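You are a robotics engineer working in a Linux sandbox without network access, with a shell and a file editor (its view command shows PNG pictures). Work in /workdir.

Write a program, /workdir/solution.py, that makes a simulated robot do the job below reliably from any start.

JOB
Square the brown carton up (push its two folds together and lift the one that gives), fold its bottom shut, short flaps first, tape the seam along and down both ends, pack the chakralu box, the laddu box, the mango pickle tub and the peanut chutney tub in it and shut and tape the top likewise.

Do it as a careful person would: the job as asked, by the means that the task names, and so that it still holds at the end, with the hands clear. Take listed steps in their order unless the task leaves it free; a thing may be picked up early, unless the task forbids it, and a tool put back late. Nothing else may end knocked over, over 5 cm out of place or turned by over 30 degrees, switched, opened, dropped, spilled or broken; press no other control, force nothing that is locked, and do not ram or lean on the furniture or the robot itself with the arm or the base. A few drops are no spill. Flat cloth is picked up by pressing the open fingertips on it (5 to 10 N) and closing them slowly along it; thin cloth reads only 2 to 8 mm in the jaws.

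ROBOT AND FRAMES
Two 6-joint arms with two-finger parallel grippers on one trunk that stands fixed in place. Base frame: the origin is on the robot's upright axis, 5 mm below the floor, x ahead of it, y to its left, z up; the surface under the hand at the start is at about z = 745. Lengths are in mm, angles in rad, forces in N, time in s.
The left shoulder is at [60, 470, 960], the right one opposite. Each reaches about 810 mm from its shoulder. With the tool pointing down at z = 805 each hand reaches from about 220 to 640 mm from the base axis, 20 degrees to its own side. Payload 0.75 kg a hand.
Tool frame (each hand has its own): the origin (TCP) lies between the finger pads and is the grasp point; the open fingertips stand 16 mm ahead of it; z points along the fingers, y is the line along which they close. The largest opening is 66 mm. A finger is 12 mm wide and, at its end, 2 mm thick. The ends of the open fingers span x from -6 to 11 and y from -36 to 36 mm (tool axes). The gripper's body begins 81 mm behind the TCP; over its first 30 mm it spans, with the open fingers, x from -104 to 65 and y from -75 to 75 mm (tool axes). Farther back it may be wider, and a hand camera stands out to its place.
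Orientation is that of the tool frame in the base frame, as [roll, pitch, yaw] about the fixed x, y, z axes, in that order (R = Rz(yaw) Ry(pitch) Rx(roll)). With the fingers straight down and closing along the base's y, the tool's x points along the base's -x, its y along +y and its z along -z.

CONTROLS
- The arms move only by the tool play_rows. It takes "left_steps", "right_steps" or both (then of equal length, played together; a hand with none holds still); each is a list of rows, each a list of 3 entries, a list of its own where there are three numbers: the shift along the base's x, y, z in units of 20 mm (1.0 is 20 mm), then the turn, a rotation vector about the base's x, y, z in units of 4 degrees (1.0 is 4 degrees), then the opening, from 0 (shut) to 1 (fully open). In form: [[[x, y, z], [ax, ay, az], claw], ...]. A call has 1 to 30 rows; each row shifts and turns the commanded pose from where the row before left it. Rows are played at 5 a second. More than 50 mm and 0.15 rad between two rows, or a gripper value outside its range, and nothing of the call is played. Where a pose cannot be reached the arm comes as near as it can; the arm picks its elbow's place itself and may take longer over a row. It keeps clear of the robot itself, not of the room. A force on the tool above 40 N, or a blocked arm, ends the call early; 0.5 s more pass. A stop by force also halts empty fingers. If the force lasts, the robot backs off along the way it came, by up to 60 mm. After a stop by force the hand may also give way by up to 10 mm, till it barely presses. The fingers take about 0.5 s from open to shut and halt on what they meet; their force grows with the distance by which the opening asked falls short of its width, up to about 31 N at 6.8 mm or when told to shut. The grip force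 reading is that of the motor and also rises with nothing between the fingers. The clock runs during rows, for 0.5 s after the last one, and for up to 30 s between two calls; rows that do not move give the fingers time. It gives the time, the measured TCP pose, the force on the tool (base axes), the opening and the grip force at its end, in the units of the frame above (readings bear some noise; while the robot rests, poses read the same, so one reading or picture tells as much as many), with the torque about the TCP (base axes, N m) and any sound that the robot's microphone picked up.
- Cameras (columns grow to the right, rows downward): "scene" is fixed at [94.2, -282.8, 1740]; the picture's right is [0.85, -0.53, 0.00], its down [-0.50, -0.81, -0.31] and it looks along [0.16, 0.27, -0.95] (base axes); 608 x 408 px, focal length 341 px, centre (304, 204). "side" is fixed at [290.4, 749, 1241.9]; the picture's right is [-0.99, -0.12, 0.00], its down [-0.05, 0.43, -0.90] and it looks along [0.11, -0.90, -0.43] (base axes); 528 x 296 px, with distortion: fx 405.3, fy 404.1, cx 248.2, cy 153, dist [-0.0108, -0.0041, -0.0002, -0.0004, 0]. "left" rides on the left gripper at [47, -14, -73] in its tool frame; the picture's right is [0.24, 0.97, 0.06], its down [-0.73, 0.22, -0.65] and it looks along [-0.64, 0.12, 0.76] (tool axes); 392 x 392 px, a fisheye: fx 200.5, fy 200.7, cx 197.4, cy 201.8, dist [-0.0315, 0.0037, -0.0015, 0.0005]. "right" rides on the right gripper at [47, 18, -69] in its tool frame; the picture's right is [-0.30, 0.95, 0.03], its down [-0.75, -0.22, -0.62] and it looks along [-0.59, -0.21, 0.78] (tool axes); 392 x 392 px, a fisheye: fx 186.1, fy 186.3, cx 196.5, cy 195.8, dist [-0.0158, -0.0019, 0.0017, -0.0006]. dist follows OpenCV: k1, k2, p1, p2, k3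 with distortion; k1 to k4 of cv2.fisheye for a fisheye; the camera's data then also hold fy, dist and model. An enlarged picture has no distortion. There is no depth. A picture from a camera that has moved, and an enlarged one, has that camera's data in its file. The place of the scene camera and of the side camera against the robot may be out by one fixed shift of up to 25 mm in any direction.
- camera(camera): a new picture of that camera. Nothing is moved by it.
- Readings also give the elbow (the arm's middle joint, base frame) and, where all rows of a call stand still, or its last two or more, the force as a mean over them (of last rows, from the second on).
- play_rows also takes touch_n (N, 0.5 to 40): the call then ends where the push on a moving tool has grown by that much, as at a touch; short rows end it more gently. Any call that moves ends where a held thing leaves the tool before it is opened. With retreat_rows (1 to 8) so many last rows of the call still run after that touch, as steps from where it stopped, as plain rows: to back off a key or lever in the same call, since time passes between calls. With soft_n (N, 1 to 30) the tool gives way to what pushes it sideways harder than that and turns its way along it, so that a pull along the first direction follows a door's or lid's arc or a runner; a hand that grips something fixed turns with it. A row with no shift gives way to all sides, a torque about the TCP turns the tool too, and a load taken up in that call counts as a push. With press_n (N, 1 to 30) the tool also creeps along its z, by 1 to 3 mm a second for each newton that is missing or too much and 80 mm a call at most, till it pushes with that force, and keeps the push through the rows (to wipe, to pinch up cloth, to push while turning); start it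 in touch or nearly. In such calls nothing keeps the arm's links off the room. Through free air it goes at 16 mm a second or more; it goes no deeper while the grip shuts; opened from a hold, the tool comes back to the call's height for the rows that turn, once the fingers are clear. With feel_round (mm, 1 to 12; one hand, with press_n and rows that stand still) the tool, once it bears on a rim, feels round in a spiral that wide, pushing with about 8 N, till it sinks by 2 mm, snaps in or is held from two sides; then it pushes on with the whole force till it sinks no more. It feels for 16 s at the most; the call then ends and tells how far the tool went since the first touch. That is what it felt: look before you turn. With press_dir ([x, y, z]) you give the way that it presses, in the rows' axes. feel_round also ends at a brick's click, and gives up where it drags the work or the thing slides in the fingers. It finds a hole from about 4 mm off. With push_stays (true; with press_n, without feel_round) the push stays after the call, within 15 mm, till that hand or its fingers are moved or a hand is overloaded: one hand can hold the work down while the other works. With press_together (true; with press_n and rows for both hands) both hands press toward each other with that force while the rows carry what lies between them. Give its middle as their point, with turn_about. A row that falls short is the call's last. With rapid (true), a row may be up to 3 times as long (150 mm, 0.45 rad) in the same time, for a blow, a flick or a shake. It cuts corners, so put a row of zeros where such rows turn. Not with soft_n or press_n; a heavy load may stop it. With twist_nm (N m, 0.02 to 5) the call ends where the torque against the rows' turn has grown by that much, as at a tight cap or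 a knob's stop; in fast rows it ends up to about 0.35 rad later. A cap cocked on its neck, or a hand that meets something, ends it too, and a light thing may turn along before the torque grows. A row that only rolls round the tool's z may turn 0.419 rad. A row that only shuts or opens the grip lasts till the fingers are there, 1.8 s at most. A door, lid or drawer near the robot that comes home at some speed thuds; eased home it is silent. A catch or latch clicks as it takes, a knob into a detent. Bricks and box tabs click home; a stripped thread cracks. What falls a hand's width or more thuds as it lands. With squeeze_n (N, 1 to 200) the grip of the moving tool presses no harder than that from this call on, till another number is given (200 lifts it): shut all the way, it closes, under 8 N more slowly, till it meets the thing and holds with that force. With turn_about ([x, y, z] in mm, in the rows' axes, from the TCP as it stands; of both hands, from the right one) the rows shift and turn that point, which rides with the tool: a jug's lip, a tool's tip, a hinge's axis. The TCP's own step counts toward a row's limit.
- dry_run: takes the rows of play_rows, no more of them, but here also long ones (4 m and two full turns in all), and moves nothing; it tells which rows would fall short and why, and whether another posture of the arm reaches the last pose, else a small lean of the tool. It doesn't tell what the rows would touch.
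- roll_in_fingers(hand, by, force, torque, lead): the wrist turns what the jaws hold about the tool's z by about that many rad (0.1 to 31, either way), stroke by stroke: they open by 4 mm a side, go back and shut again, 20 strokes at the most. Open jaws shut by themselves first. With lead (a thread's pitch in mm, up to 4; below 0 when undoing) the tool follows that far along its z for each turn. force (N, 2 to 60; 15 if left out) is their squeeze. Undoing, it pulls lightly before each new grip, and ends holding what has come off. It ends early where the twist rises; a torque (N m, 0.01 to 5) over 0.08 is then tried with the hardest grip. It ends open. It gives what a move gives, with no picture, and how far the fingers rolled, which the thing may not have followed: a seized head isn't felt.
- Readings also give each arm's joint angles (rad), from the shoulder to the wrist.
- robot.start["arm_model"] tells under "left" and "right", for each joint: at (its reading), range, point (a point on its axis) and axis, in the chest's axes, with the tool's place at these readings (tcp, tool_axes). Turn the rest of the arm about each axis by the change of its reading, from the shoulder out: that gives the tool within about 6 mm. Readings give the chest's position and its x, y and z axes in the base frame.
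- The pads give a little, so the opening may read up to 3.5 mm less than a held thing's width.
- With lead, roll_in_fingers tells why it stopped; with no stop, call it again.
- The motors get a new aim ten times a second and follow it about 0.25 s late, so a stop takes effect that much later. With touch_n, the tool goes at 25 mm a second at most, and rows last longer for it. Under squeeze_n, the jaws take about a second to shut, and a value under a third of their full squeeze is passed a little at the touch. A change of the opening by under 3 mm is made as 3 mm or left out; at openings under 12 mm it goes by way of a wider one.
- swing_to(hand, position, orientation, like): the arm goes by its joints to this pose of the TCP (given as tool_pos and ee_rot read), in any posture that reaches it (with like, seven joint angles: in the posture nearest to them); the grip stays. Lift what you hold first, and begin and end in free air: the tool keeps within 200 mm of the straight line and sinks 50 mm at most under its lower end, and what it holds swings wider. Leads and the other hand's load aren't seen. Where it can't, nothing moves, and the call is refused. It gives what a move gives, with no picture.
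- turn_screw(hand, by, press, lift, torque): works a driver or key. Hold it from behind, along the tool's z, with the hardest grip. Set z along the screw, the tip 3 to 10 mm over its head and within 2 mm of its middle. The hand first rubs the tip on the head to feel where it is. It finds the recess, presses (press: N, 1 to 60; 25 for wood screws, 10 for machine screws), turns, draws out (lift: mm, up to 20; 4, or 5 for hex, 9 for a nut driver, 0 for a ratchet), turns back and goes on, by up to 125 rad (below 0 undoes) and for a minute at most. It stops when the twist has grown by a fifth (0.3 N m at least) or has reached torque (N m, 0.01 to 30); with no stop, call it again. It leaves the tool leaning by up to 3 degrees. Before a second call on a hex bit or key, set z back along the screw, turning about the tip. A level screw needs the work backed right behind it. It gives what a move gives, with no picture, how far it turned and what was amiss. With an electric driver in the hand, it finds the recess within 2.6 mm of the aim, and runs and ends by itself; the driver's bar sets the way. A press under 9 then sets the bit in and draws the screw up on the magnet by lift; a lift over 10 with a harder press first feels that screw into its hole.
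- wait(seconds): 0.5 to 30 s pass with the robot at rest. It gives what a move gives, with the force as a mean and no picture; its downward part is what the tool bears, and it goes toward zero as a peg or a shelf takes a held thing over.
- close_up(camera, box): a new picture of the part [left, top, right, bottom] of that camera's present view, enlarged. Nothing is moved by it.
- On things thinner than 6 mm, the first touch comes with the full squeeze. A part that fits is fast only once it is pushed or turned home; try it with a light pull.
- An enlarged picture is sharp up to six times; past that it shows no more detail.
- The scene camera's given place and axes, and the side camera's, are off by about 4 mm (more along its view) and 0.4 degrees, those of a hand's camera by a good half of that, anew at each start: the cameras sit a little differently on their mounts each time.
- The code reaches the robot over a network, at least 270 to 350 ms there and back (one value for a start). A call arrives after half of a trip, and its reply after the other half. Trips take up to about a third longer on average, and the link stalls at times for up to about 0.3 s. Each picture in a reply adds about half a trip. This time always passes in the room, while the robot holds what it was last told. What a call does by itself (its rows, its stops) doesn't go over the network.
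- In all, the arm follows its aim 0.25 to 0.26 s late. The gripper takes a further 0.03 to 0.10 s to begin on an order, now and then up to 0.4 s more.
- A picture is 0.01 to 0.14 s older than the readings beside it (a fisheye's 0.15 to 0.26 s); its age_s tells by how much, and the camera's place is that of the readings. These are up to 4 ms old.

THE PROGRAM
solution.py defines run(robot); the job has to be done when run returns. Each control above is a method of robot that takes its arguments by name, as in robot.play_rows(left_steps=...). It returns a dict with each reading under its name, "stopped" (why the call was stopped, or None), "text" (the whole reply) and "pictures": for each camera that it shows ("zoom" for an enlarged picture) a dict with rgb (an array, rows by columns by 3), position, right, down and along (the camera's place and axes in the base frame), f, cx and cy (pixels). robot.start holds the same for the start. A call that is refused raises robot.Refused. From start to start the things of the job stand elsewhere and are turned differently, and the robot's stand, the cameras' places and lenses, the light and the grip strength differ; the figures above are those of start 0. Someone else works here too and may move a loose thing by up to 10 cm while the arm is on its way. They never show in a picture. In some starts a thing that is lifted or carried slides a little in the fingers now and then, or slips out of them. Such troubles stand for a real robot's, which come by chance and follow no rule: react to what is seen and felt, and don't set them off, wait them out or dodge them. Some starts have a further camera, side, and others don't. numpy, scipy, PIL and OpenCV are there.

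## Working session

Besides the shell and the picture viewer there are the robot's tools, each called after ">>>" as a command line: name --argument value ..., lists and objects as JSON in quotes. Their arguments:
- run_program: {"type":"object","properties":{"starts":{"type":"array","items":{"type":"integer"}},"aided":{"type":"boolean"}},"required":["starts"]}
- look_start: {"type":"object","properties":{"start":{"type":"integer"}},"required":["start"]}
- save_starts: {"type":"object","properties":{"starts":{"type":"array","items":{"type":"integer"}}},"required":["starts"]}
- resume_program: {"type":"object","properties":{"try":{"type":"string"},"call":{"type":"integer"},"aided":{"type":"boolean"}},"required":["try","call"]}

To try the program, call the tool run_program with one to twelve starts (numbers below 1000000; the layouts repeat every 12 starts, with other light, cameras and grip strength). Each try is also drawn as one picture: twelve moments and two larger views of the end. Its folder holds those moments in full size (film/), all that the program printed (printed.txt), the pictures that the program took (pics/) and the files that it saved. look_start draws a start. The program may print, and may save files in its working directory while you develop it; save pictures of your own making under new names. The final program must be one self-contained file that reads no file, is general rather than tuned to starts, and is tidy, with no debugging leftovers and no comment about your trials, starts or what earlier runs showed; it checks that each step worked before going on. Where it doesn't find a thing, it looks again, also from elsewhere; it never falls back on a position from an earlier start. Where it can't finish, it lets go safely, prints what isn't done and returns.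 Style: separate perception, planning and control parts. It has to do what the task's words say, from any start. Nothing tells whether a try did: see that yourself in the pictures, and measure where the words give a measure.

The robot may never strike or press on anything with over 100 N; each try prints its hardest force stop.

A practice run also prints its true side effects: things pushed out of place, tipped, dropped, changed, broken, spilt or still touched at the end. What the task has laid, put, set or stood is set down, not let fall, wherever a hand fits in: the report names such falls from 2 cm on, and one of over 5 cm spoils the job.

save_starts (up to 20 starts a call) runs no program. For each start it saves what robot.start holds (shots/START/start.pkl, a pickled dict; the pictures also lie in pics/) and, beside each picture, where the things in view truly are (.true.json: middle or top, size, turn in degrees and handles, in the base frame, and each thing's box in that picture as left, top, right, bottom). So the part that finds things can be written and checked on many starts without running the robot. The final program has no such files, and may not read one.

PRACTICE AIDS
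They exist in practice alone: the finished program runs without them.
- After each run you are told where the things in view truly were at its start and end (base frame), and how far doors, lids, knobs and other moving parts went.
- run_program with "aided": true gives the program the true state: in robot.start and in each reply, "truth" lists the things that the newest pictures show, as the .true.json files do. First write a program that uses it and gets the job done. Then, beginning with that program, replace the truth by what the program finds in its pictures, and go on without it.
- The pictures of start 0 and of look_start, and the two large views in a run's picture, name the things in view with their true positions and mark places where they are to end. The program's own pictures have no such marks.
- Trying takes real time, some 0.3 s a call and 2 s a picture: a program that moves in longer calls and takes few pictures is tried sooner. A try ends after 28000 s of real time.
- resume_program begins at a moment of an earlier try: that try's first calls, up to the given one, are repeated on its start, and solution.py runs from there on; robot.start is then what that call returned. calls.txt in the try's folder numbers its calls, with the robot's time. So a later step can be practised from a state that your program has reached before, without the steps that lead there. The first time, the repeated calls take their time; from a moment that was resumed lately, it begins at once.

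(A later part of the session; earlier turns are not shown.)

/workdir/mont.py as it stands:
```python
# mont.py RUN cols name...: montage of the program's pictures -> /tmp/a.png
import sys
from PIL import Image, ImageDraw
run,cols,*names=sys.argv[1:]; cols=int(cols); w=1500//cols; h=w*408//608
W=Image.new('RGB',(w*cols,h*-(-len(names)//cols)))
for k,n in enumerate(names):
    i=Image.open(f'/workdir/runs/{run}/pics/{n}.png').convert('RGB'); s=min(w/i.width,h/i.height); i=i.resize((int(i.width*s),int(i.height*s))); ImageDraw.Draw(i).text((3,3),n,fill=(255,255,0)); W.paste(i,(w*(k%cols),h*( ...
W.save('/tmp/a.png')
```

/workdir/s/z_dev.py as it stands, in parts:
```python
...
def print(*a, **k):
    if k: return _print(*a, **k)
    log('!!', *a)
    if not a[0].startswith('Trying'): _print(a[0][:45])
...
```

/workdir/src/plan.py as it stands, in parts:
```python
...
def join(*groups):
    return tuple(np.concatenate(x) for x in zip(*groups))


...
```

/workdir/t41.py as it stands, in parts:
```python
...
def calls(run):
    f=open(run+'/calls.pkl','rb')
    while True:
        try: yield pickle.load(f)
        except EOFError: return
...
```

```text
truly, at the end (base frame, mm): brown carton middle [469.0, -131.0, 789.0], turned -52.0 degrees; chakralu box middle [479.0, -212.0, 762.0], turned 39.0 degrees; brown carton inside top [409.0, -179.0, 744.0], turned -52.0 degrees; laddu box middle [393.0, -100.0, 761.0], turned -140.0 degrees; mango pickle tub middle [436.0, -155.0, 759.0], turned 146.0 degrees; peanut chutney tub middle [385.0, -202.0, 759.0], turned -101.0 degrees; brown carton back wall middle [348.0, -226.0, 789.0], turned to 90.1 degrees (shut 90.0, open 0.0); brown carton back top flap middle [378.0, -203.0, 839.0], turned to 90.2 degrees (shut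 90.0, open 0.0); brown carton right top flap middle [454.0, -236.0, 835.0], turned to 90.0 degrees (shut 90.0, open 0.0)
truly, parts that move: brown carton back bottom flap turns from 90 (shut) to 0 (open) degrees: 0 at the start, 0 to 90.5 on the way, 90 at the end; brown carton back wall turns from 90 (shut) to 0 (open) degrees: 178 at the start, 45 to 178 on the way, 90.1 at the end; brown carton left bottom flap turns from 90 (shut) to 0 (open) degrees: 0 at the start, 0 to 125.9 on the way, 89.7 at the end; brown carton right bottom flap turns from 90 (shut) to 0 (open) degrees: -0 at the start, -0 to 129.7 on the way, 89.7 at the end; brown carton front bottom flap turns from 90 (shut) to 0 (open) degrees: 0 at the start, -0.6 to 90.3 on the way, 90 at the end; brown carton back top flap turns from 90 (shut) to 0 (open) degrees: 0 at the start, -1 to 90.3 on the way, 90.2 at the end; brown carton left wall turns from 90 (shut) to 0 (open) degrees: 2 at the start, 2 to 135 on the way, 89.9 at the end; brown carton front top flap turns from 90 (shut) to 0 (open) degrees: 0 at the start, -0.9 to 90.6 on the way, 90.3 at the end
The carton is packed and taped.

start 160: the program ran to its end; ended at 2309 s after 835 calls; force stops 0; side effects: none; picture: runs/114_start160/film.png
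truly, at the start (base frame, mm): brown carton middle [389.0, 54.0, 740.0], turned -73.0 degrees; chakralu box middle [255.0, 243.0, 757.0], turned 15.0 degrees; brown carton inside top [346.0, 40.0, 817.0], turned -73.0 degrees; laddu box middle [404.0, 298.0, 756.0], turned -2.0 degrees; mango pickle tub middle [226.0, -286.0, 758.0], turned -56.0 degrees; peanut chutney tub middle [243.0, -365.0, 758.0], turned -86.0 degrees; brown carton left wall middle [379.0, 87.0, 747.0], turned to 2.0 degrees (shut 90.0, open 0.0); brown carton left bottom flap middle [297.0, 62.0, 747.0], turned to 0.0 degrees (shut 90.0, open 0.0); brown carton front bottom flap middle [304.0, 28.0, 740.0], turned to 0.0 degrees (shut 90.0, open 0.0); brown carton left top flap middle [460.0, 112.0, 747.0], turned to 0.0 degrees (shut 90.0, open 0.0); brown carton back bottom flap middle [348.0, -116.0, 749.0], turned to 0.0 degrees (shut 90.0, open 0.0); brown carton back wall middle [433.0, -90.0, 749.0], turned to 178.0 degrees (shut 90.0, open 0.0); brown carton front top flap middle [474.0, 80.0, 740.0], turned to 0.0 degrees (shut 90.0, open 0.0); brown carton back top flap middle [518.0, -64.0, 749.0], turned to 0.0 degrees (shut 90.0, open 0.0); brown carton right top flap middle [524.0, -99.0, 743.0], turned to -0.0 degrees (shut 90.0, open 0.0); red tape gun middle [542.0, -364.0, 767.0], turned -30.0 degrees
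truly, at the end (base frame, mm): brown carton middle [487.0, -75.0, 791.0], turned -59.0 degrees; chakralu box middle [486.0, -161.0, 765.0], turned -147.0 degrees; brown carton inside top [421.0, -114.0, 746.0], turned -59.0 degrees; laddu box middle [416.0, -40.0, 764.0], turned -147.0 degrees; mango pickle tub middle [453.0, -93.0, 761.0], turned -176.0 degrees; peanut chutney tub middle [391.0, -132.0, 761.0], turned -27.0 degrees
truly, parts that move: brown carton left wall turns from 90 (shut) to 0 (open) degrees: 2 at the start, 2 to 135 on the way, 89.3 at the end; brown carton left bottom flap turns from 90 (shut) to 0 (open) degrees: 0 at the start, 0 to 124.9 on the way, 89.7 at the end; brown carton front bottom flap turns from 90 (shut) to 0 (open) degrees: 0 at the start, -0.5 to 90.3 on the way, 90 at the end; brown carton left top flap turns from 90 (shut) to 0 (open) degrees: 0 at the start, -1.1 to 123.5 on the way, 90 at the end; brown carton back bottom flap turns from 90 (shut) to 0 (open) degrees: 0 at the start, 0 to 90.5 on the way, 90 at the end; brown carton back wall turns from 90 (shut) to 0 (open) degrees: 178 at the start, 45 to 178 on the way, 90.7 at the end; brown carton front top flap turns from 90 (shut) to 0 (open) degrees: 0 at the start, -0.9 to 90.5 on the way, 90.3 at the end; brown carton back top flap turns from 90 (shut) to 0 (open) degrees: 0 at the start, -0.3 to 90.3 on the way, 90.2 at the end
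The carton is packed and taped.

start 161: the program ran to its end; ended at 2968 s after 1129 calls; force stops 0; side effects: none; picture: runs/114_start161/film.png
truly, at the start (base frame, mm): chakralu box middle [428.0, 282.0, 758.0], turned -16.0 degrees; brown carton inside top [422.0, 76.0, 817.0], turned -80.0 degrees; laddu box middle [561.0, 305.0, 757.0], turned 19.0 degrees; mango pickle tub middle [372.0, -268.0, 757.0], turned -38.0 degrees; peanut chutney tub middle [465.0, -295.0, 757.0], turned -96.0 degrees; brown carton left bottom flap middle [377.0, 104.0, 746.0], turned to 0.0 degrees (shut 90.0, open 0.0); brown carton left wall middle [461.0, 118.0, 746.0], turned to 2.0 degrees (shut 90.0, open 0.0); brown carton front bottom flap middle [379.0, 68.0, 740.0], turned to 0.0 degrees (shut 90.0, open 0.0); brown carton back bottom flap middle [404.0, -79.0, 749.0], turned to 0.0 degrees (shut 90.0, open 0.0); brown carton right bottom flap middle [413.0, -113.0, 742.0], turned to -0.0 degrees (shut 90.0, open 0.0); brown carton left top flap middle [544.0, 132.0, 746.0], turned to 0.0 degrees (shut 90.0, open 0.0); brown carton front top flap middle [554.0, 98.0, 740.0], turned to 0.0 degrees (shut 90.0, open 0.0); brown carton back wall middle [491.0, -65.0, 749.0], turned to 178.0 degrees (shut 90.0, open 0.0); brown carton right wall middle [497.0, -100.0, 742.0], turned to 2.0 degrees (shut 90.0, open 0.0); brown carton back top flap middle [579.0, -50.0, 749.0], turned to 0.0 degrees (shut 90.0, open 0.0); brown carton right top flap middle [581.0, -85.0, 742.0], turned to -0.0 degrees (shut 90.0, open 0.0)
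truly, at the end (base frame, mm): brown carton middle [348.0, -235.0, 865.0], turned -51.0 degrees; chakralu box middle [430.0, 371.0, 758.0], turned -16.0 degrees; brown carton inside top [408.0, -187.0, 909.0], turned -51.0 degrees; laddu box middle [561.0, 305.0, 757.0], turned 19.0 degrees; mango pickle tub middle [373.0, -389.0, 757.0], turned -38.0 degrees; peanut chutney tub middle [464.0, -386.0, 757.0], turned -96.0 degrees; brown carton front bottom flap middle [378.0, -211.0, 915.0], turned to 90.2 degrees (shut 90.0, open 0.0); brown carton right bottom flap middle [454.0, -244.0, 911.0], turned to 90.0 degrees (shut 90.0, open 0.0); brown carton front top flap middle [349.0, -234.0, 776.0], turned to 1.3 degrees (shut 90.0, open 0.0); brown carton right wall middle [478.0, -274.0, 865.0], turned to 90.2 degrees (shut 90.0, open 0.0)
truly, parts that move: brown carton left bottom flap turns from 90 (shut) to 0 (open) degrees: 0 at the start, 0 to 127.3 on the way, 90 at the end; brown carton left wall turns from 90 (shut) to 0 (open) degrees: 2 at the start, 2 to 135 on the way, 90.2 at the end; brown carton front bottom flap turns from 90 (shut) to 0 (open) degrees: 0 at the start, -0.8 to 90.3 on the way, 90.2 at the end; brown carton back bottom flap turns from 90 (shut) to 0 (open) degrees: 0 at the start, 0 to 90.7 on the way, 90.3 at the end; brown carton right bottom flap turns from 90 (shut) to 0 (open) degrees: -0 at the start, -0 to 131 on the way, 90 at the end; brown carton left top flap turns from 90 (shut) to 0 (open) degrees: 0 at the start, 0 to 0 on the way, -0 at the end; brown carton front top flap turns from 90 (shut) to 0 (open) degrees: 0 at the start, -0.3 to 2.6 on the way, 1.3 at the end; brown carton back wall turns from 90 (shut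) to 0 (open) degrees: 178 at the start, 45 to 178 on the way, 89.8 at the end
Trying to tape the bottom: the tape does not run all the way.
Trying to tape the bottom: the tape does not run all the way.
Trying to tape the bottom: the tape does not run all the way.
Trying to tape the bottom: the tape does not run all the way.
Trying to tape the bottom: the tape does not run all the way.
Trying to tape the bottom: the tape does not run all the way.
Trying to tape the bottom: the tape does not run all the way.
Trying to tape the bottom: the tape does not run all the way.
Not done: tape the bottom; turn the carton over; pack the chakralu box; pack the laddu box; pack the mango pickle tub; pack the peanut chutney tub; fold the top's short flaps; fold the top's far flap; fold the top's near flap; tape the top; put the tape gun back.

start 162: the program ran to its end; ended at 2364 s after 889 calls; force stops 0; side effects: none; picture: runs/114_start162/film.png
truly, at the start (base frame, mm): brown carton middle [452.0, 68.0, 746.0], turned -113.0 degrees; chakralu box middle [493.0, 277.0, 765.0], turned -174.0 degrees; brown carton inside top [411.0, 85.0, 823.0], turned -113.0 degrees; laddu box middle [307.0, 266.0, 763.0], turned -167.0 degrees; mango pickle tub middle [349.0, -254.0, 764.0], turned -78.0 degrees; peanut chutney tub middle [306.0, -375.0, 764.0], turned -58.0 degrees; brown carton left bottom flap middle [388.0, 133.0, 752.0], turned to 0.0 degrees (shut 90.0, open 0.0); brown carton left wall middle [466.0, 100.0, 752.0], turned to 2.0 degrees (shut 90.0, open 0.0); brown carton front bottom flap middle [371.0, 102.0, 746.0], turned to 0.0 degrees (shut 90.0, open 0.0); brown carton back wall middle [394.0, -70.0, 755.0], turned to 178.0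 degrees (shut 90.0, open 0.0); brown carton right bottom flap middle [302.0, -69.0, 749.0], turned to -0.0 degrees (shut 90.0, open 0.0); brown carton back bottom flap middle [312.0, -36.0, 755.0], turned to 0.0 degrees (shut 90.0, open 0.0); brown carton left top flap middle [544.0, 67.0, 752.0], turned to 0.0 degrees (shut 90.0, open 0.0); brown carton back top flap middle [476.0, -105.0, 755.0], turned to 0.0 degrees (shut 90.0, open 0.0); brown carton front top flap middle [534.0, 33.0, 746.0], turned to 0.0 degrees (shut 90.0, open 0.0); red tape gun middle [550.0, -310.0, 773.0], turned 48.0 degrees
truly, at the end (base frame, mm): brown carton middle [487.0, -70.0, 797.0], turned -58.0 degrees; chakralu box middle [485.0, -157.0, 772.0], turned -148.0 degrees; brown carton inside top [422.0, -111.0, 752.0], turned -58.0 degrees; laddu box middle [410.0, -35.0, 771.0], turned 33.0 degrees; mango pickle tub middle [452.0, -87.0, 767.0], turned -83.0 degrees; peanut chutney tub middle [391.0, -127.0, 767.0], turned 92.0 degrees
truly, parts that move: brown carton left bottom flap turns from 90 (shut) to 0 (open) degrees: 0 at the start, 0 to 127.1 on the way, 89.7 at the end; brown carton left wall turns from 90 (shut) to 0 (open) degrees: 2 at the start, 2 to 135 on the way, 89.9 at the end; brown carton front bottom flap turns from 90 (shut) to 0 (open) degrees: 0 at the start, -0.5 to 90.3 on the way, 90 at the end; brown carton back wall turns from 90 (shut) to 0 (open) degrees: 178 at the start, 45 to 178 on the way, 90.1 at the end; brown carton right bottom flap turns from 90 (shut) to 0 (open) degrees: -0 at the start, -0 to 131.7 on the way, 89.7 at the end; brown carton back bottom flap turns from 90 (shut) to 0 (open) degrees: 0 at the start, 0 to 90.6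 on the way, 90 at the end; brown carton left top flap turns from 90 (shut) to 0 (open) degrees: 0 at the start, -1.2 to 121.3 on the way, 90 at the end; brown carton back top flap turns from 90 (shut) to 0 (open) degrees: 0 at the start, -1 to 90.3 on the way, 90.2 at the end
Trying to square the carton up: stopped in row 6 (right hand): the held thing left the tool; the commanded pose is now the measured one.
The carton is packed and taped.

start 163: the program ran to its end; ended at 2299 s after 825 calls; force stops 0; side effects: none; picture: runs/114_start163/film.png
truly, at the start (base frame, mm): chakralu box middle [352.0, 273.0, 757.0], turned 14.0 degrees; brown carton inside top [295.0, 76.0, 817.0], turned -84.0 degrees; laddu box middle [308.0, -376.0, 756.0], turned 166.0 degrees; mango pickle tub middle [484.0, 275.0, 758.0], turned -62.0 degrees; peanut chutney tub middle [468.0, -323.0, 758.0], turned -86.0 degrees; brown carton back wall middle [354.0, -69.0, 749.0], turned to 178.0 degrees (shut 90.0, open 0.0); brown carton right wall middle [358.0, -104.0, 743.0], turned to 2.0 degrees (shut 90.0, open 0.0); brown carton back bottom flap middle [266.0, -78.0, 749.0], turned to 0.0 degrees (shut 90.0, open 0.0); brown carton right bottom flap middle [273.0, -112.0, 743.0], turned to -0.0 degrees (shut 90.0, open 0.0); brown carton back top flap middle [443.0, -60.0, 749.0], turned to 0.0 degrees (shut 90.0, open 0.0); brown carton right top flap middle [442.0, -95.0, 743.0], turned to -0.0 degrees (shut 90.0, open 0.0); brown carton left wall middle [336.0, 115.0, 747.0], turned to 2.0 degrees (shut 90.0, open 0.0); brown carton left bottom flap middle [251.0, 107.0, 747.0], turned to 0.0 degrees (shut 90.0, open 0.0); brown carton left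 top flap middle [420.0, 124.0, 747.0], turned to 0.0 degrees (shut 90.0, open 0.0); brown carton front bottom flap middle [251.0, 71.0, 740.0], turned to 0.0 degrees (shut 90.0, open 0.0); brown carton front top flap middle [428.0, 89.0, 740.0], turned to 0.0 degrees (shut 90.0, open 0.0)
truly, at the end (base frame, mm): brown carton middle [466.0, -132.0, 791.0], turned -52.0 degrees; chakralu box middle [475.0, -219.0, 764.0], turned -143.0 degrees; brown carton inside top [406.0, -179.0, 746.0], turned -52.0 degrees; laddu box middle [390.0, -100.0, 763.0], turned -142.0 degrees; mango pickle tub middle [440.0, -162.0, 762.0], turned -58.0 degrees; peanut chutney tub middle [376.0, -199.0, 762.0], turned 73.0 degrees; red tape gun middle [408.0, -451.0, 767.0], turned 34.0 degrees; brown carton back wall middle [345.0, -226.0, 791.0], turned to 90.0 degrees (shut 90.0, open 0.0); brown carton back top flap middle [375.0, -202.0, 841.0], turned to 90.2 degrees (shut 90.0, open 0.0); brown carton right top flap middle [451.0, -237.0, 838.0], turned to 90.0 degrees (shut 90.0, open 0.0)
truly, parts that move: brown carton back wall turns from 90 (shut) to 0 (open) degrees: 178 at the start, 45 to 178 on the way, 90 at the end; brown carton right wall turns from 90 (shut) to 0 (open) degrees: 2 at the start, 2 to 135 on the way, 90 at the end; brown carton back bottom flap turns from 90 (shut) to 0 (open) degrees: 0 at the start, 0 to 90.5 on the way, 90 at the end; brown carton right bottom flap turns from 90 (shut) to 0 (open) degrees: -0 at the start, -0 to 129.1 on the way, 89.7 at the end; brown carton back top flap turns from 90 (shut) to 0 (open) degrees: 0 at the start, -1 to 90.3 on the way, 90.2 at the end; brown carton right top flap turns from 90 (shut) to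 0 (open) degrees: -0 at the start, -0.4 to 130.1 on the way, 90 at the end; brown carton left wall turns from 90 (shut) to 0 (open) degrees: 2 at the start, 2 to 135 on the way, 90 at the end; brown carton left bottom flap turns from 90 (shut) to 0 (open) degrees: 0 at the start, 0 to 121.8 on the way, 89.7 at the end
The carton is packed and taped.

start 164: the program ran to its end; ended at 2254 s after 821 calls; force stops 0; side effects: none; picture: runs/114_start164/film.png
truly, at the start (base frame, mm): chakralu box middle [411.0, 295.0, 750.0], turned -8.0 degrees; brown carton inside top [355.0, 38.0, 809.0], turned -87.0 degrees; laddu box middle [504.0, 370.0, 749.0], turned -25.0 degrees; mango pickle tub middle [329.0, -281.0, 750.0], turned -72.0 degrees; peanut chutney tub middle [447.0, -258.0, 750.0], turned -67.0 degrees; brown carton back bottom flap middle [317.0, -114.0, 742.0], turned to 0.0 degrees (shut 90.0, open 0.0); brown carton right bottom flap middle [323.0, -149.0, 735.0], turned to -0.0 degrees (shut 90.0, open 0.0); brown carton left wall middle [397.0, 75.0, 739.0], turned to 2.0 degrees (shut 90.0, open 0.0); brown carton front bottom flap middle [310.0, 36.0, 733.0], turned to 0.0 degrees (shut 90.0, open 0.0); brown carton back wall middle [406.0, -110.0, 742.0], turned to 178.0 degrees (shut 90.0, open 0.0); brown carton left bottom flap middle [313.0, 71.0, 739.0], turned to 0.0 degrees (shut 90.0, open 0.0); brown carton right wall middle [408.0, -145.0, 735.0], turned to 2.0 degrees (shut 90.0, open 0.0); brown carton left top flap middle [482.0, 79.0, 739.0], turned to 0.0 degrees (shut 90.0, open 0.0); brown carton front top flap middle [488.0, 44.0, 733.0], turned to 0.0 degrees (shut 90.0, open 0.0); brown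 carton back top flap middle [495.0, -105.0, 742.0], turned to 0.0 degrees (shut 90.0, open 0.0); brown carton right top flap middle [493.0, -141.0, 735.0], turned to -0.0 degrees (shut 90.0, open 0.0)
truly, at the end (base frame, mm): brown carton middle [481.0, -74.0, 783.0], turned -58.0 degrees; chakralu box middle [484.0, -165.0, 758.0], turned 31.0 degrees; brown carton inside top [416.0, -114.0, 739.0], turned -58.0 degrees; laddu box middle [410.0, -40.0, 756.0], turned 32.0 degrees; mango pickle tub middle [448.0, -91.0, 753.0], turned -103.0 degrees; peanut chutney tub middle [385.0, -132.0, 753.0], turned 113.0 degrees
truly, parts that move: brown carton back bottom flap turns from 90 (shut) to 0 (open) degrees: 0 at the start, 0 to 90.7 on the way, 90 at the end; brown carton right bottom flap turns from 90 (shut) to 0 (open) degrees: -0 at the start, -0 to 127.1 on the way, 89.7 at the end; brown carton left wall turns from 90 (shut) to 0 (open) degrees: 2 at the start, 2 to 135 on the way, 89.9 at the end; brown carton front bottom flap turns from 90 (shut) to 0 (open) degrees: 0 at the start, -0.8 to 90.3 on the way, 90 at the end; brown carton back wall turns from 90 (shut) to 0 (open) degrees: 178 at the start, 45 to 178 on the way, 90.1 at the end; brown carton left bottom flap turns from 90 (shut) to 0 (open) degrees: 0 at the start, 0 to 126.7 on the way, 89.7 at the end; brown carton right wall turns from 90 (shut) to 0 (open) degrees: 2 at the start, 2 to 135 on the way, 89.9 at the end; brown carton left top flap turns from 90 (shut) to 0 (open) degrees: 0 at the start, -1.5 to 123 on the way, 90 at the end
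The carton is packed and taped.

start 165: the program ran to its end; ended at 2237 s after 798 calls; force stops 0; side effects: none; picture: runs/114_start165/film.png
truly, at the start (base frame, mm): chakralu box middle [312.0, 256.0, 755.0], turned 34.0 degrees; brown carton inside top [293.0, 57.0, 813.0], turned -89.0 degrees; laddu box middle [430.0, 250.0, 754.0], turned 27.0 degrees; mango pickle tub middle [353.0, -395.0, 754.0], turned -113.0 degrees; peanut chutney tub middle [242.0, -296.0, 754.0], turned -69.0 degrees; brown carton left wall middle [336.0, 93.0, 743.0], turned to 2.0 degrees (shut 90.0, open 0.0); brown carton back wall middle [341.0, -92.0, 746.0], turned to 178.0 degrees (shut 90.0, open 0.0); brown carton left bottom flap middle [252.0, 91.0, 743.0], turned to 0.0 degrees (shut 90.0, open 0.0); brown carton right wall middle [342.0, -127.0, 739.0], turned to 2.0 degrees (shut 90.0, open 0.0); brown carton left top flap middle [421.0, 95.0, 743.0], turned to 0.0 degrees (shut 90.0, open 0.0); brown carton back bottom flap middle [252.0, -94.0, 746.0], turned to 0.0 degrees (shut 90.0, open 0.0); brown carton right bottom flap middle [257.0, -129.0, 739.0], turned to -0.0 degrees (shut 90.0, open 0.0); brown carton back top flap middle [430.0, -90.0, 746.0], turned to 0.0 degrees (shut 90.0, open 0.0); brown carton front bottom flap middle [248.0, 56.0, 737.0], turned to 0.0 degrees (shut 90.0, open 0.0); brown carton front top flap middle [426.0, 60.0, 737.0], turned to 0.0 degrees (shut 90.0, open 0.0); brown carton right top flap middle [427.0, -125.0, 739.0], turned to -0.0 degrees (shut 90.0, open 0.0)
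truly, at the end (base frame, mm): brown carton middle [477.0, -79.0, 787.0], turned -59.0 degrees; chakralu box middle [476.0, -167.0, 762.0], turned 32.0 degrees; brown carton inside top [412.0, -119.0, 743.0], turned -59.0 degrees; laddu box middle [402.0, -43.0, 761.0], turned -147.0 degrees; mango pickle tub middle [445.0, -97.0, 757.0], turned -113.0 degrees; peanut chutney tub middle [381.0, -135.0, 757.0], turned 21.0 degrees
truly, parts that move: brown carton left wall turns from 90 (shut) to 0 (open) degrees: 2 at the start, 2 to 135 on the way, 90 at the end; brown carton back wall turns from 90 (shut) to 0 (open) degrees: 178 at the start, 45 to 178 on the way, 90 at the end; brown carton left bottom flap turns from 90 (shut) to 0 (open) degrees: 0 at the start, 0 to 124 on the way, 89.7 at the end; brown carton right wall turns from 90 (shut) to 0 (open) degrees: 2 at the start, 2 to 135 on the way, 90 at the end; brown carton left top flap turns from 90 (shut) to 0 (open) degrees: 0 at the start, 0 to 125.5 on the way, 90 at the end; brown carton back bottom flap turns from 90 (shut) to 0 (open) degrees: 0 at the start, 0 to 90.6 on the way, 90 at the end; brown carton right bottom flap turns from 90 (shut) to 0 (open) degrees: -0 at the start, -0 to 126.9 on the way, 89.7 at the end; brown carton back top flap turns from 90 (shut) to 0 (open) degrees: 0 at the start, -0.9 to 90.3 on the way, 90.2 at the end
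The carton is packed and taped.

start 166: the program ran to its end; ended at 2706 s after 898 calls; force stops 0; side effects: none; picture: runs/114_start166/film.png
truly, at the start (base frame, mm): brown carton middle [431.0, -4.0, 739.0], turned -82.0 degrees; chakralu box middle [413.0, 253.0, 756.0], turned 13.0 degrees; brown carton inside top [387.0, -11.0, 816.0], turned -82.0 degrees; laddu box middle [531.0, 275.0, 755.0], turned 45.0 degrees; mango pickle tub middle [351.0, -387.0, 757.0], turned -74.0 degrees; peanut chutney tub middle [430.0, -307.0, 757.0], turned -84.0 degrees; brown carton back bottom flap middle [365.0, -165.0, 748.0], turned to 0.0 degrees (shut 90.0, open 0.0); brown carton back wall middle [453.0, -152.0, 748.0], turned to 178.0 degrees (shut 90.0, open 0.0); brown carton left wall middle [426.0, 31.0, 746.0], turned to 2.0 degrees (shut 90.0, open 0.0); brown carton left top flap middle [510.0, 43.0, 746.0], turned to 0.0 degrees (shut 90.0, open 0.0); brown carton left bottom flap middle [342.0, 18.0, 746.0], turned to 0.0 degrees (shut 90.0, open 0.0); brown carton back top flap middle [541.0, -139.0, 748.0], turned to 0.0 degrees (shut 90.0, open 0.0); brown carton front top flap middle [519.0, 9.0, 739.0], turned to 0.0 degrees (shut 90.0, open 0.0); brown carton front bottom flap middle [343.0, -17.0, 739.0], turned to 0.0 degrees (shut 90.0, open 0.0); carton leaflet middle [764.0, 3.0, 870.0], turned -92.0 degrees; red tape gun middle [654.0, -438.0, 766.0], turned 42.0 degrees
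truly, at the end (base frame, mm): brown carton middle [480.0, -128.0, 790.0], turned -52.0 degrees; chakralu box middle [489.0, -214.0, 763.0], turned -142.0 degrees; brown carton inside top [420.0, -176.0, 745.0], turned -52.0 degrees; laddu box middle [407.0, -102.0, 762.0], turned 39.0 degrees; mango pickle tub middle [446.0, -151.0, 760.0], turned -98.0 degrees; peanut chutney tub middle [390.0, -198.0, 760.0], turned 101.0 degrees; brown carton back wall middle [360.0, -224.0, 790.0], turned to 90.1 degrees (shut 90.0, open 0.0); brown carton back top flap middle [390.0, -200.0, 840.0], turned to 90.2 degrees (shut 90.0, open 0.0); brown carton right top flap middle [466.0, -234.0, 836.0], turned to 90.0 degrees (shut 90.0, open 0.0)
truly, parts that move: brown carton back bottom flap turns from 90 (shut) to 0 (open) degrees: 0 at the start, 0 to 90.7 on the way, 90 at the end; brown carton back wall turns from 90 (shut) to 0 (open) degrees: 178 at the start, 45 to 178 on the way, 90.1 at the end; brown carton left wall turns from 90 (shut) to 0 (open) degrees: 2 at the start, 2 to 135 on the way, 89.9 at the end; brown carton left top flap turns from 90 (shut) to 0 (open) degrees: 0 at the start, -1.5 to 131.1 on the way, 90 at the end; brown carton left bottom flap turns from 90 (shut) to 0 (open) degrees: 0 at the start, 0 to 125.3 on the way, 89.7 at the end; brown carton back top flap turns from 90 (shut) to 0 (open) degrees: 0 at the start, -1.1 to 90.3 on the way, 90.2 at the end; brown carton front top flap turns from 90 (shut) to 0 (open) degrees: 0 at the start, -0.7 to 90.5 on the way, 90.3 at the end; brown carton front bottom flap turns from 90 (shut) to 0 (open) degrees: 0 at the start, -1.1 to 90.3 on the way, 90 at the end
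The carton is packed and taped.

start 167: the program ran to its end; ended at 2247 s after 774 calls; force stops 0; side effects: none; picture: runs/114_start167/film.png
truly, at the start (base frame, mm): chakralu box middle [569.0, 262.0, 762.0], turned -157.0 degrees; brown carton inside top [402.0, 43.0, 820.0], turned -79.0 degrees; laddu box middle [435.0, 315.0, 760.0], turned -155.0 degrees; mango pickle tub middle [531.0, -264.0, 761.0], turned -56.0 degrees; peanut chutney tub middle [350.0, -313.0, 761.0], turned -83.0 degrees; brown carton back bottom flap middle [386.0, -113.0, 753.0], turned to 0.0 degrees (shut 90.0, open 0.0); brown carton right bottom flap middle [396.0, -147.0, 746.0], turned to -0.0 degrees (shut 90.0, open 0.0); brown carton back wall middle [474.0, -96.0, 753.0], turned to 178.0 degrees (shut 90.0, open 0.0); brown carton right wall middle [480.0, -131.0, 746.0], turned to 2.0 degrees (shut 90.0, open 0.0); brown carton left bottom flap middle [356.0, 70.0, 750.0], turned to 0.0 degrees (shut 90.0, open 0.0); brown carton left wall middle [440.0, 85.0, 750.0], turned to 2.0 degrees (shut 90.0, open 0.0); brown carton front bottom flap middle [359.0, 35.0, 744.0], turned to 0.0 degrees (shut 90.0, open 0.0); brown carton left top flap middle [523.0, 101.0, 750.0], turned to 0.0 degrees (shut 90.0, open 0.0); brown carton right top flap middle [563.0, -115.0, 746.0], turned to -0.0 degrees (shut 90.0, open 0.0); brown carton back top flap middle [561.0, -80.0, 753.0], turned to 0.0 degrees (shut 90.0, open 0.0); brown carton front top flap middle [533.0, 67.0, 744.0], turned to 0.0 degrees (shut 90.0, open 0.0)
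truly, at the end (base frame, mm): brown carton middle [480.0, 50.0, 794.0], turned -82.0 degrees; chakralu box middle [445.0, -31.0, 769.0], turned -172.0 degrees; brown carton inside top [404.0, 39.0, 750.0], turned -82.0 degrees; laddu box middle [426.0, 114.0, 768.0], turned 8.0 degrees; mango pickle tub middle [442.0, 46.0, 765.0], turned -65.0 degrees; peanut chutney tub middle [370.0, 34.0, 765.0], turned 42.0 degrees
truly, parts that move: brown carton back bottom flap turns from 90 (shut) to 0 (open) degrees: 0 at the start, 0 to 90.5 on the way, 90 at the end; brown carton right bottom flap turns from 90 (shut) to 0 (open) degrees: -0 at the start, -0 to 132.9 on the way, 89.7 at the end; brown carton back wall turns from 90 (shut) to 0 (open) degrees: 178 at the start, 45 to 178 on the way, 89.9 at the end; brown carton right wall turns from 90 (shut) to 0 (open) degrees: 2 at the start, 2 to 135 on the way, 90.1 at the end; brown carton left bottom flap turns from 90 (shut) to 0 (open) degrees: 0 at the start, 0 to 127.7 on the way, 89.7 at the end; brown carton left wall turns from 90 (shut) to 0 (open) degrees: 2 at the start, 2 to 135 on the way, 90.1 at the end; brown carton front bottom flap turns from 90 (shut) to 0 (open) degrees: 0 at the start, -0.8 to 90.3 on the way, 90 at the end; brown carton left top flap turns from 90 (shut) to 0 (open) degrees: 0 at the start, 0 to 127.2 on the way, 87.3 at the end
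Trying to tape the bottom: stopped in row 8 (right hand): the held thing left the tool; the commanded pose is now the measured one.
Trying to pack the laddu box: stopped in row 6 (left hand): the held thing left the tool; the commanded pose is now the measured one.
Trying to tape the top: there is no free place.
Trying to tape the top: there is no free place.
Trying to tape the top: there is no free place.
Trying to tape the top: there is no free place.
Trying to tape the top: there is no free place.
Trying to tape the top: there is no free place.
Trying to tape the top: there is no free place.
Trying to tape the top: there is no free place.
Not done: tape the top; put the tape gun back.
```

```bash
cd /workdir; ls runs/114_start161/pics | grep png | sed 's/.png//' | sort -n | awk -F_ '$1>420 && $1<760' | tr '\n' ' '; echo; echo; ls runs/114_start167/pics | grep png | sed 's/.png//' | sort -n | awk -F_ '$1>350' | tr '\n' ' '
```

```text
431_zoom 434_zoom 435_right 492_zoom 494_zoom 495_zoom 500_zoom 501_zoom 502_zoom 508_zoom 510_right 514_right 528_zoom 530_zoom 531_right 583_zoom 584_zoom 585_zoom 590_zoom 591_zoom 592_zoom 595_zoom 597_right 600_right 612_zoom 618_zoom 620_right 623_right 637_zoom 639_zoom 640_right 693_zoom 694_zoom 695_zoom 700_zoom 701_zoom 702_zoom 708_zoom 710_right 715_right 728_zoom 730_zoom 731_right 

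369_zoom 370_zoom 373_zoom 375_right 379_right 389_zoom 396_zoom 400_zoom 411_zoom 413_right 416_right 430_zoom 432_zoom 433_right 482_zoom 483_zoom 484_zoom 485_zoom 486_zoom 487_zoom 488_zoom 489_zoom 490_zoom 491_zoom 492_zoom 493_zoom 494_zoom 495_zoom 500_left 505_right 512_zoom 518_zoom 530_zoom 535_zoom 549_zoom 553_zoom 561_zoom 563_left 567_left 575_zoom 583_zoom 584_zoom 587_zoom 589_left 592_left 606_zoom 607_zoom 608_zoom 611_zoom 613_left 616_left 624_zoom 632_zoom 633_zoom 640_zoom 644_zoom 650_zoom 652_right 656_right 663_zoom 671_zoom 672_zoom 674_zoom 676_right 679_right 686_zoom 694_zoom 695_zoom 700_zoom 704_zoom 715_zoom 724_zoom 725_zoom 733_zoom 749_zoom 750_zoom 758_zoom 778_zoom 779_zoom 786_zoom 791_zoom 801_zoom 802_zoom 808_zoom 809_zoom 814_zoom 815_zoom 820_zoom 821_zoom 827_zoom 828_zoom 833_zoom 834_zoom 839_zoom 840_zoom 
```

View /workdir/runs/114_start167/film.png

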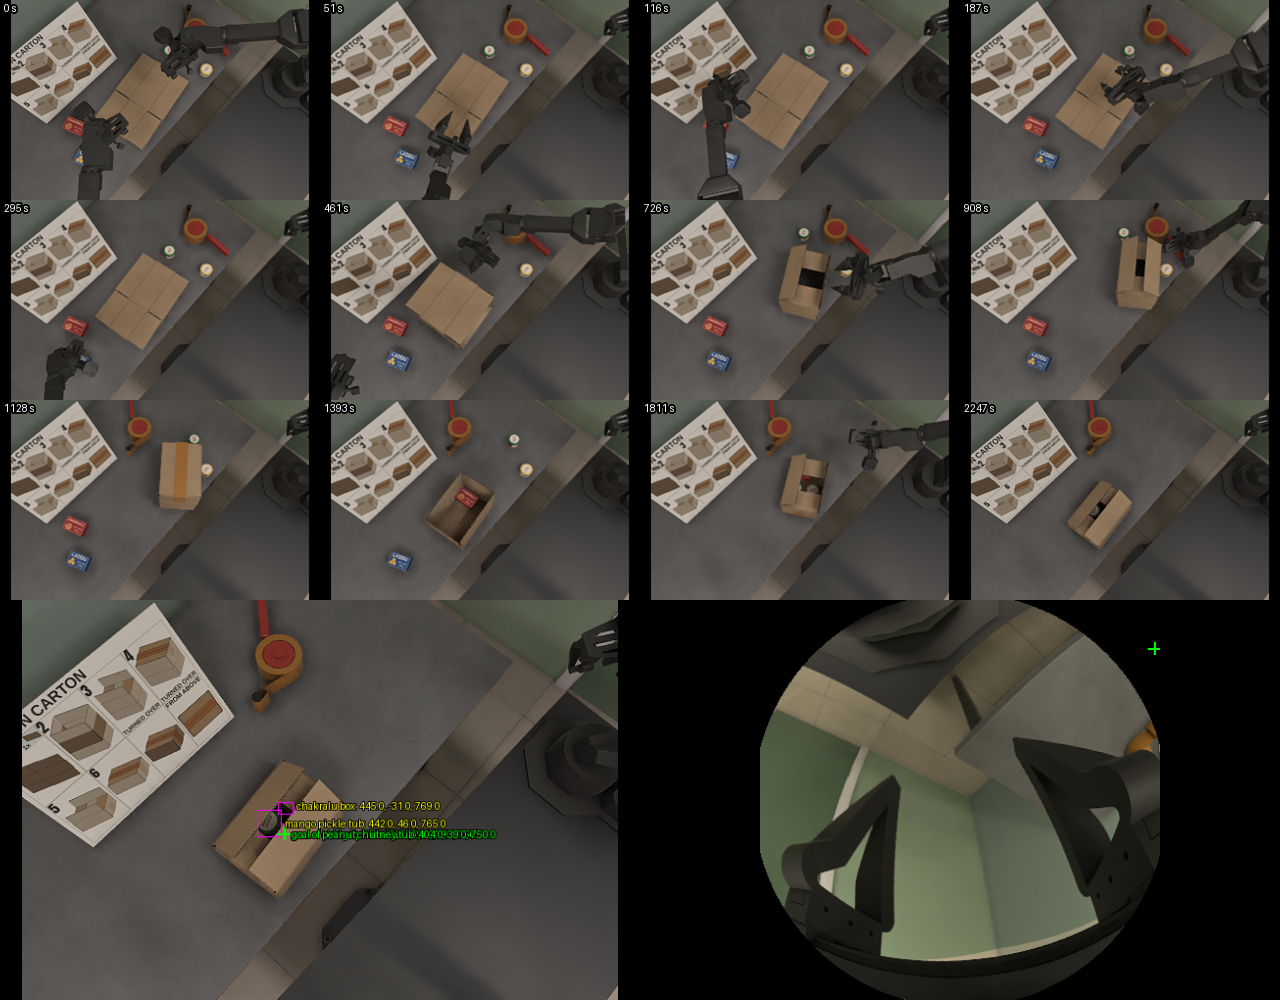

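```bash
cd /workdir && python3 mont.py 114_start167 5 373_zoom 379_right 389_zoom 396_zoom 400_zoom 411_zoom 413_right 430_zoom 433_right 482_zoom 483_zoom 484_zoom 490_zoom 491_zoom 495_zoom; cp /tmp/a.png /tmp/b.png; python3 mont.py 114_start161 3 435_right 492_zoom 495_zoom 502_zoom 585_zoom 695_zoom; python3 - <<'E'
L=[l.split() for l in open('/workdir/runs/114_start167/calls.txt')]
print(';'.join(' '.join((l[0],l[1],l[3].replace('play_rows','P'))) for l in L if 960<float(l[1])<1135))
E
```

```text
383 961.0 P;384 962.8 P;385 964.6 P;386 966.9 P;387 968.7 P;388 970.1 P;389 972.1 P;390 977.9 P;391 983.7 P;392 989.1 P;393 992.8 P;394 996.8 P;395 1000.6 P;396 1005.6 P;397 1010.8 P;398 1015.4 P;399 1020.1 P;400 1024.6 P;401 1029.4 P;402 1031.3 P;403 1033.1 P;404 1035.1 P;405 1037.0 P;406 1038.8 P;407 1040.6 P;408 1042.4 P;409 1044.2 P;410 1048.5 P;411 1052.7 P;412 1054.5 P;413 1055.5 P;414 1059.5 P;415 1063.3 P;416 1070.9 P;417 1074.0 P;418 1075.4 P;419 1076.8 P;420 1077.8 P;421 1078.8 swing_to;422 1079.9 P;423 1080.9 swing_to;424 1085.1 P;425 1085.4 close_up;426 1086.3 close_up;427 1092.3 close_up;428 1092.8 close_up;429 1093.2 close_up;430 1093.7 close_up;431 1094.1 close_up;432 1094.6 close_up;433 1125.0 close_up;434 1125.6 close_up;435 1126.1 close_up;436 1126.6 close_up;437 1127.1 close_up;438 1127.6 close_up;439 1131.8 P
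```

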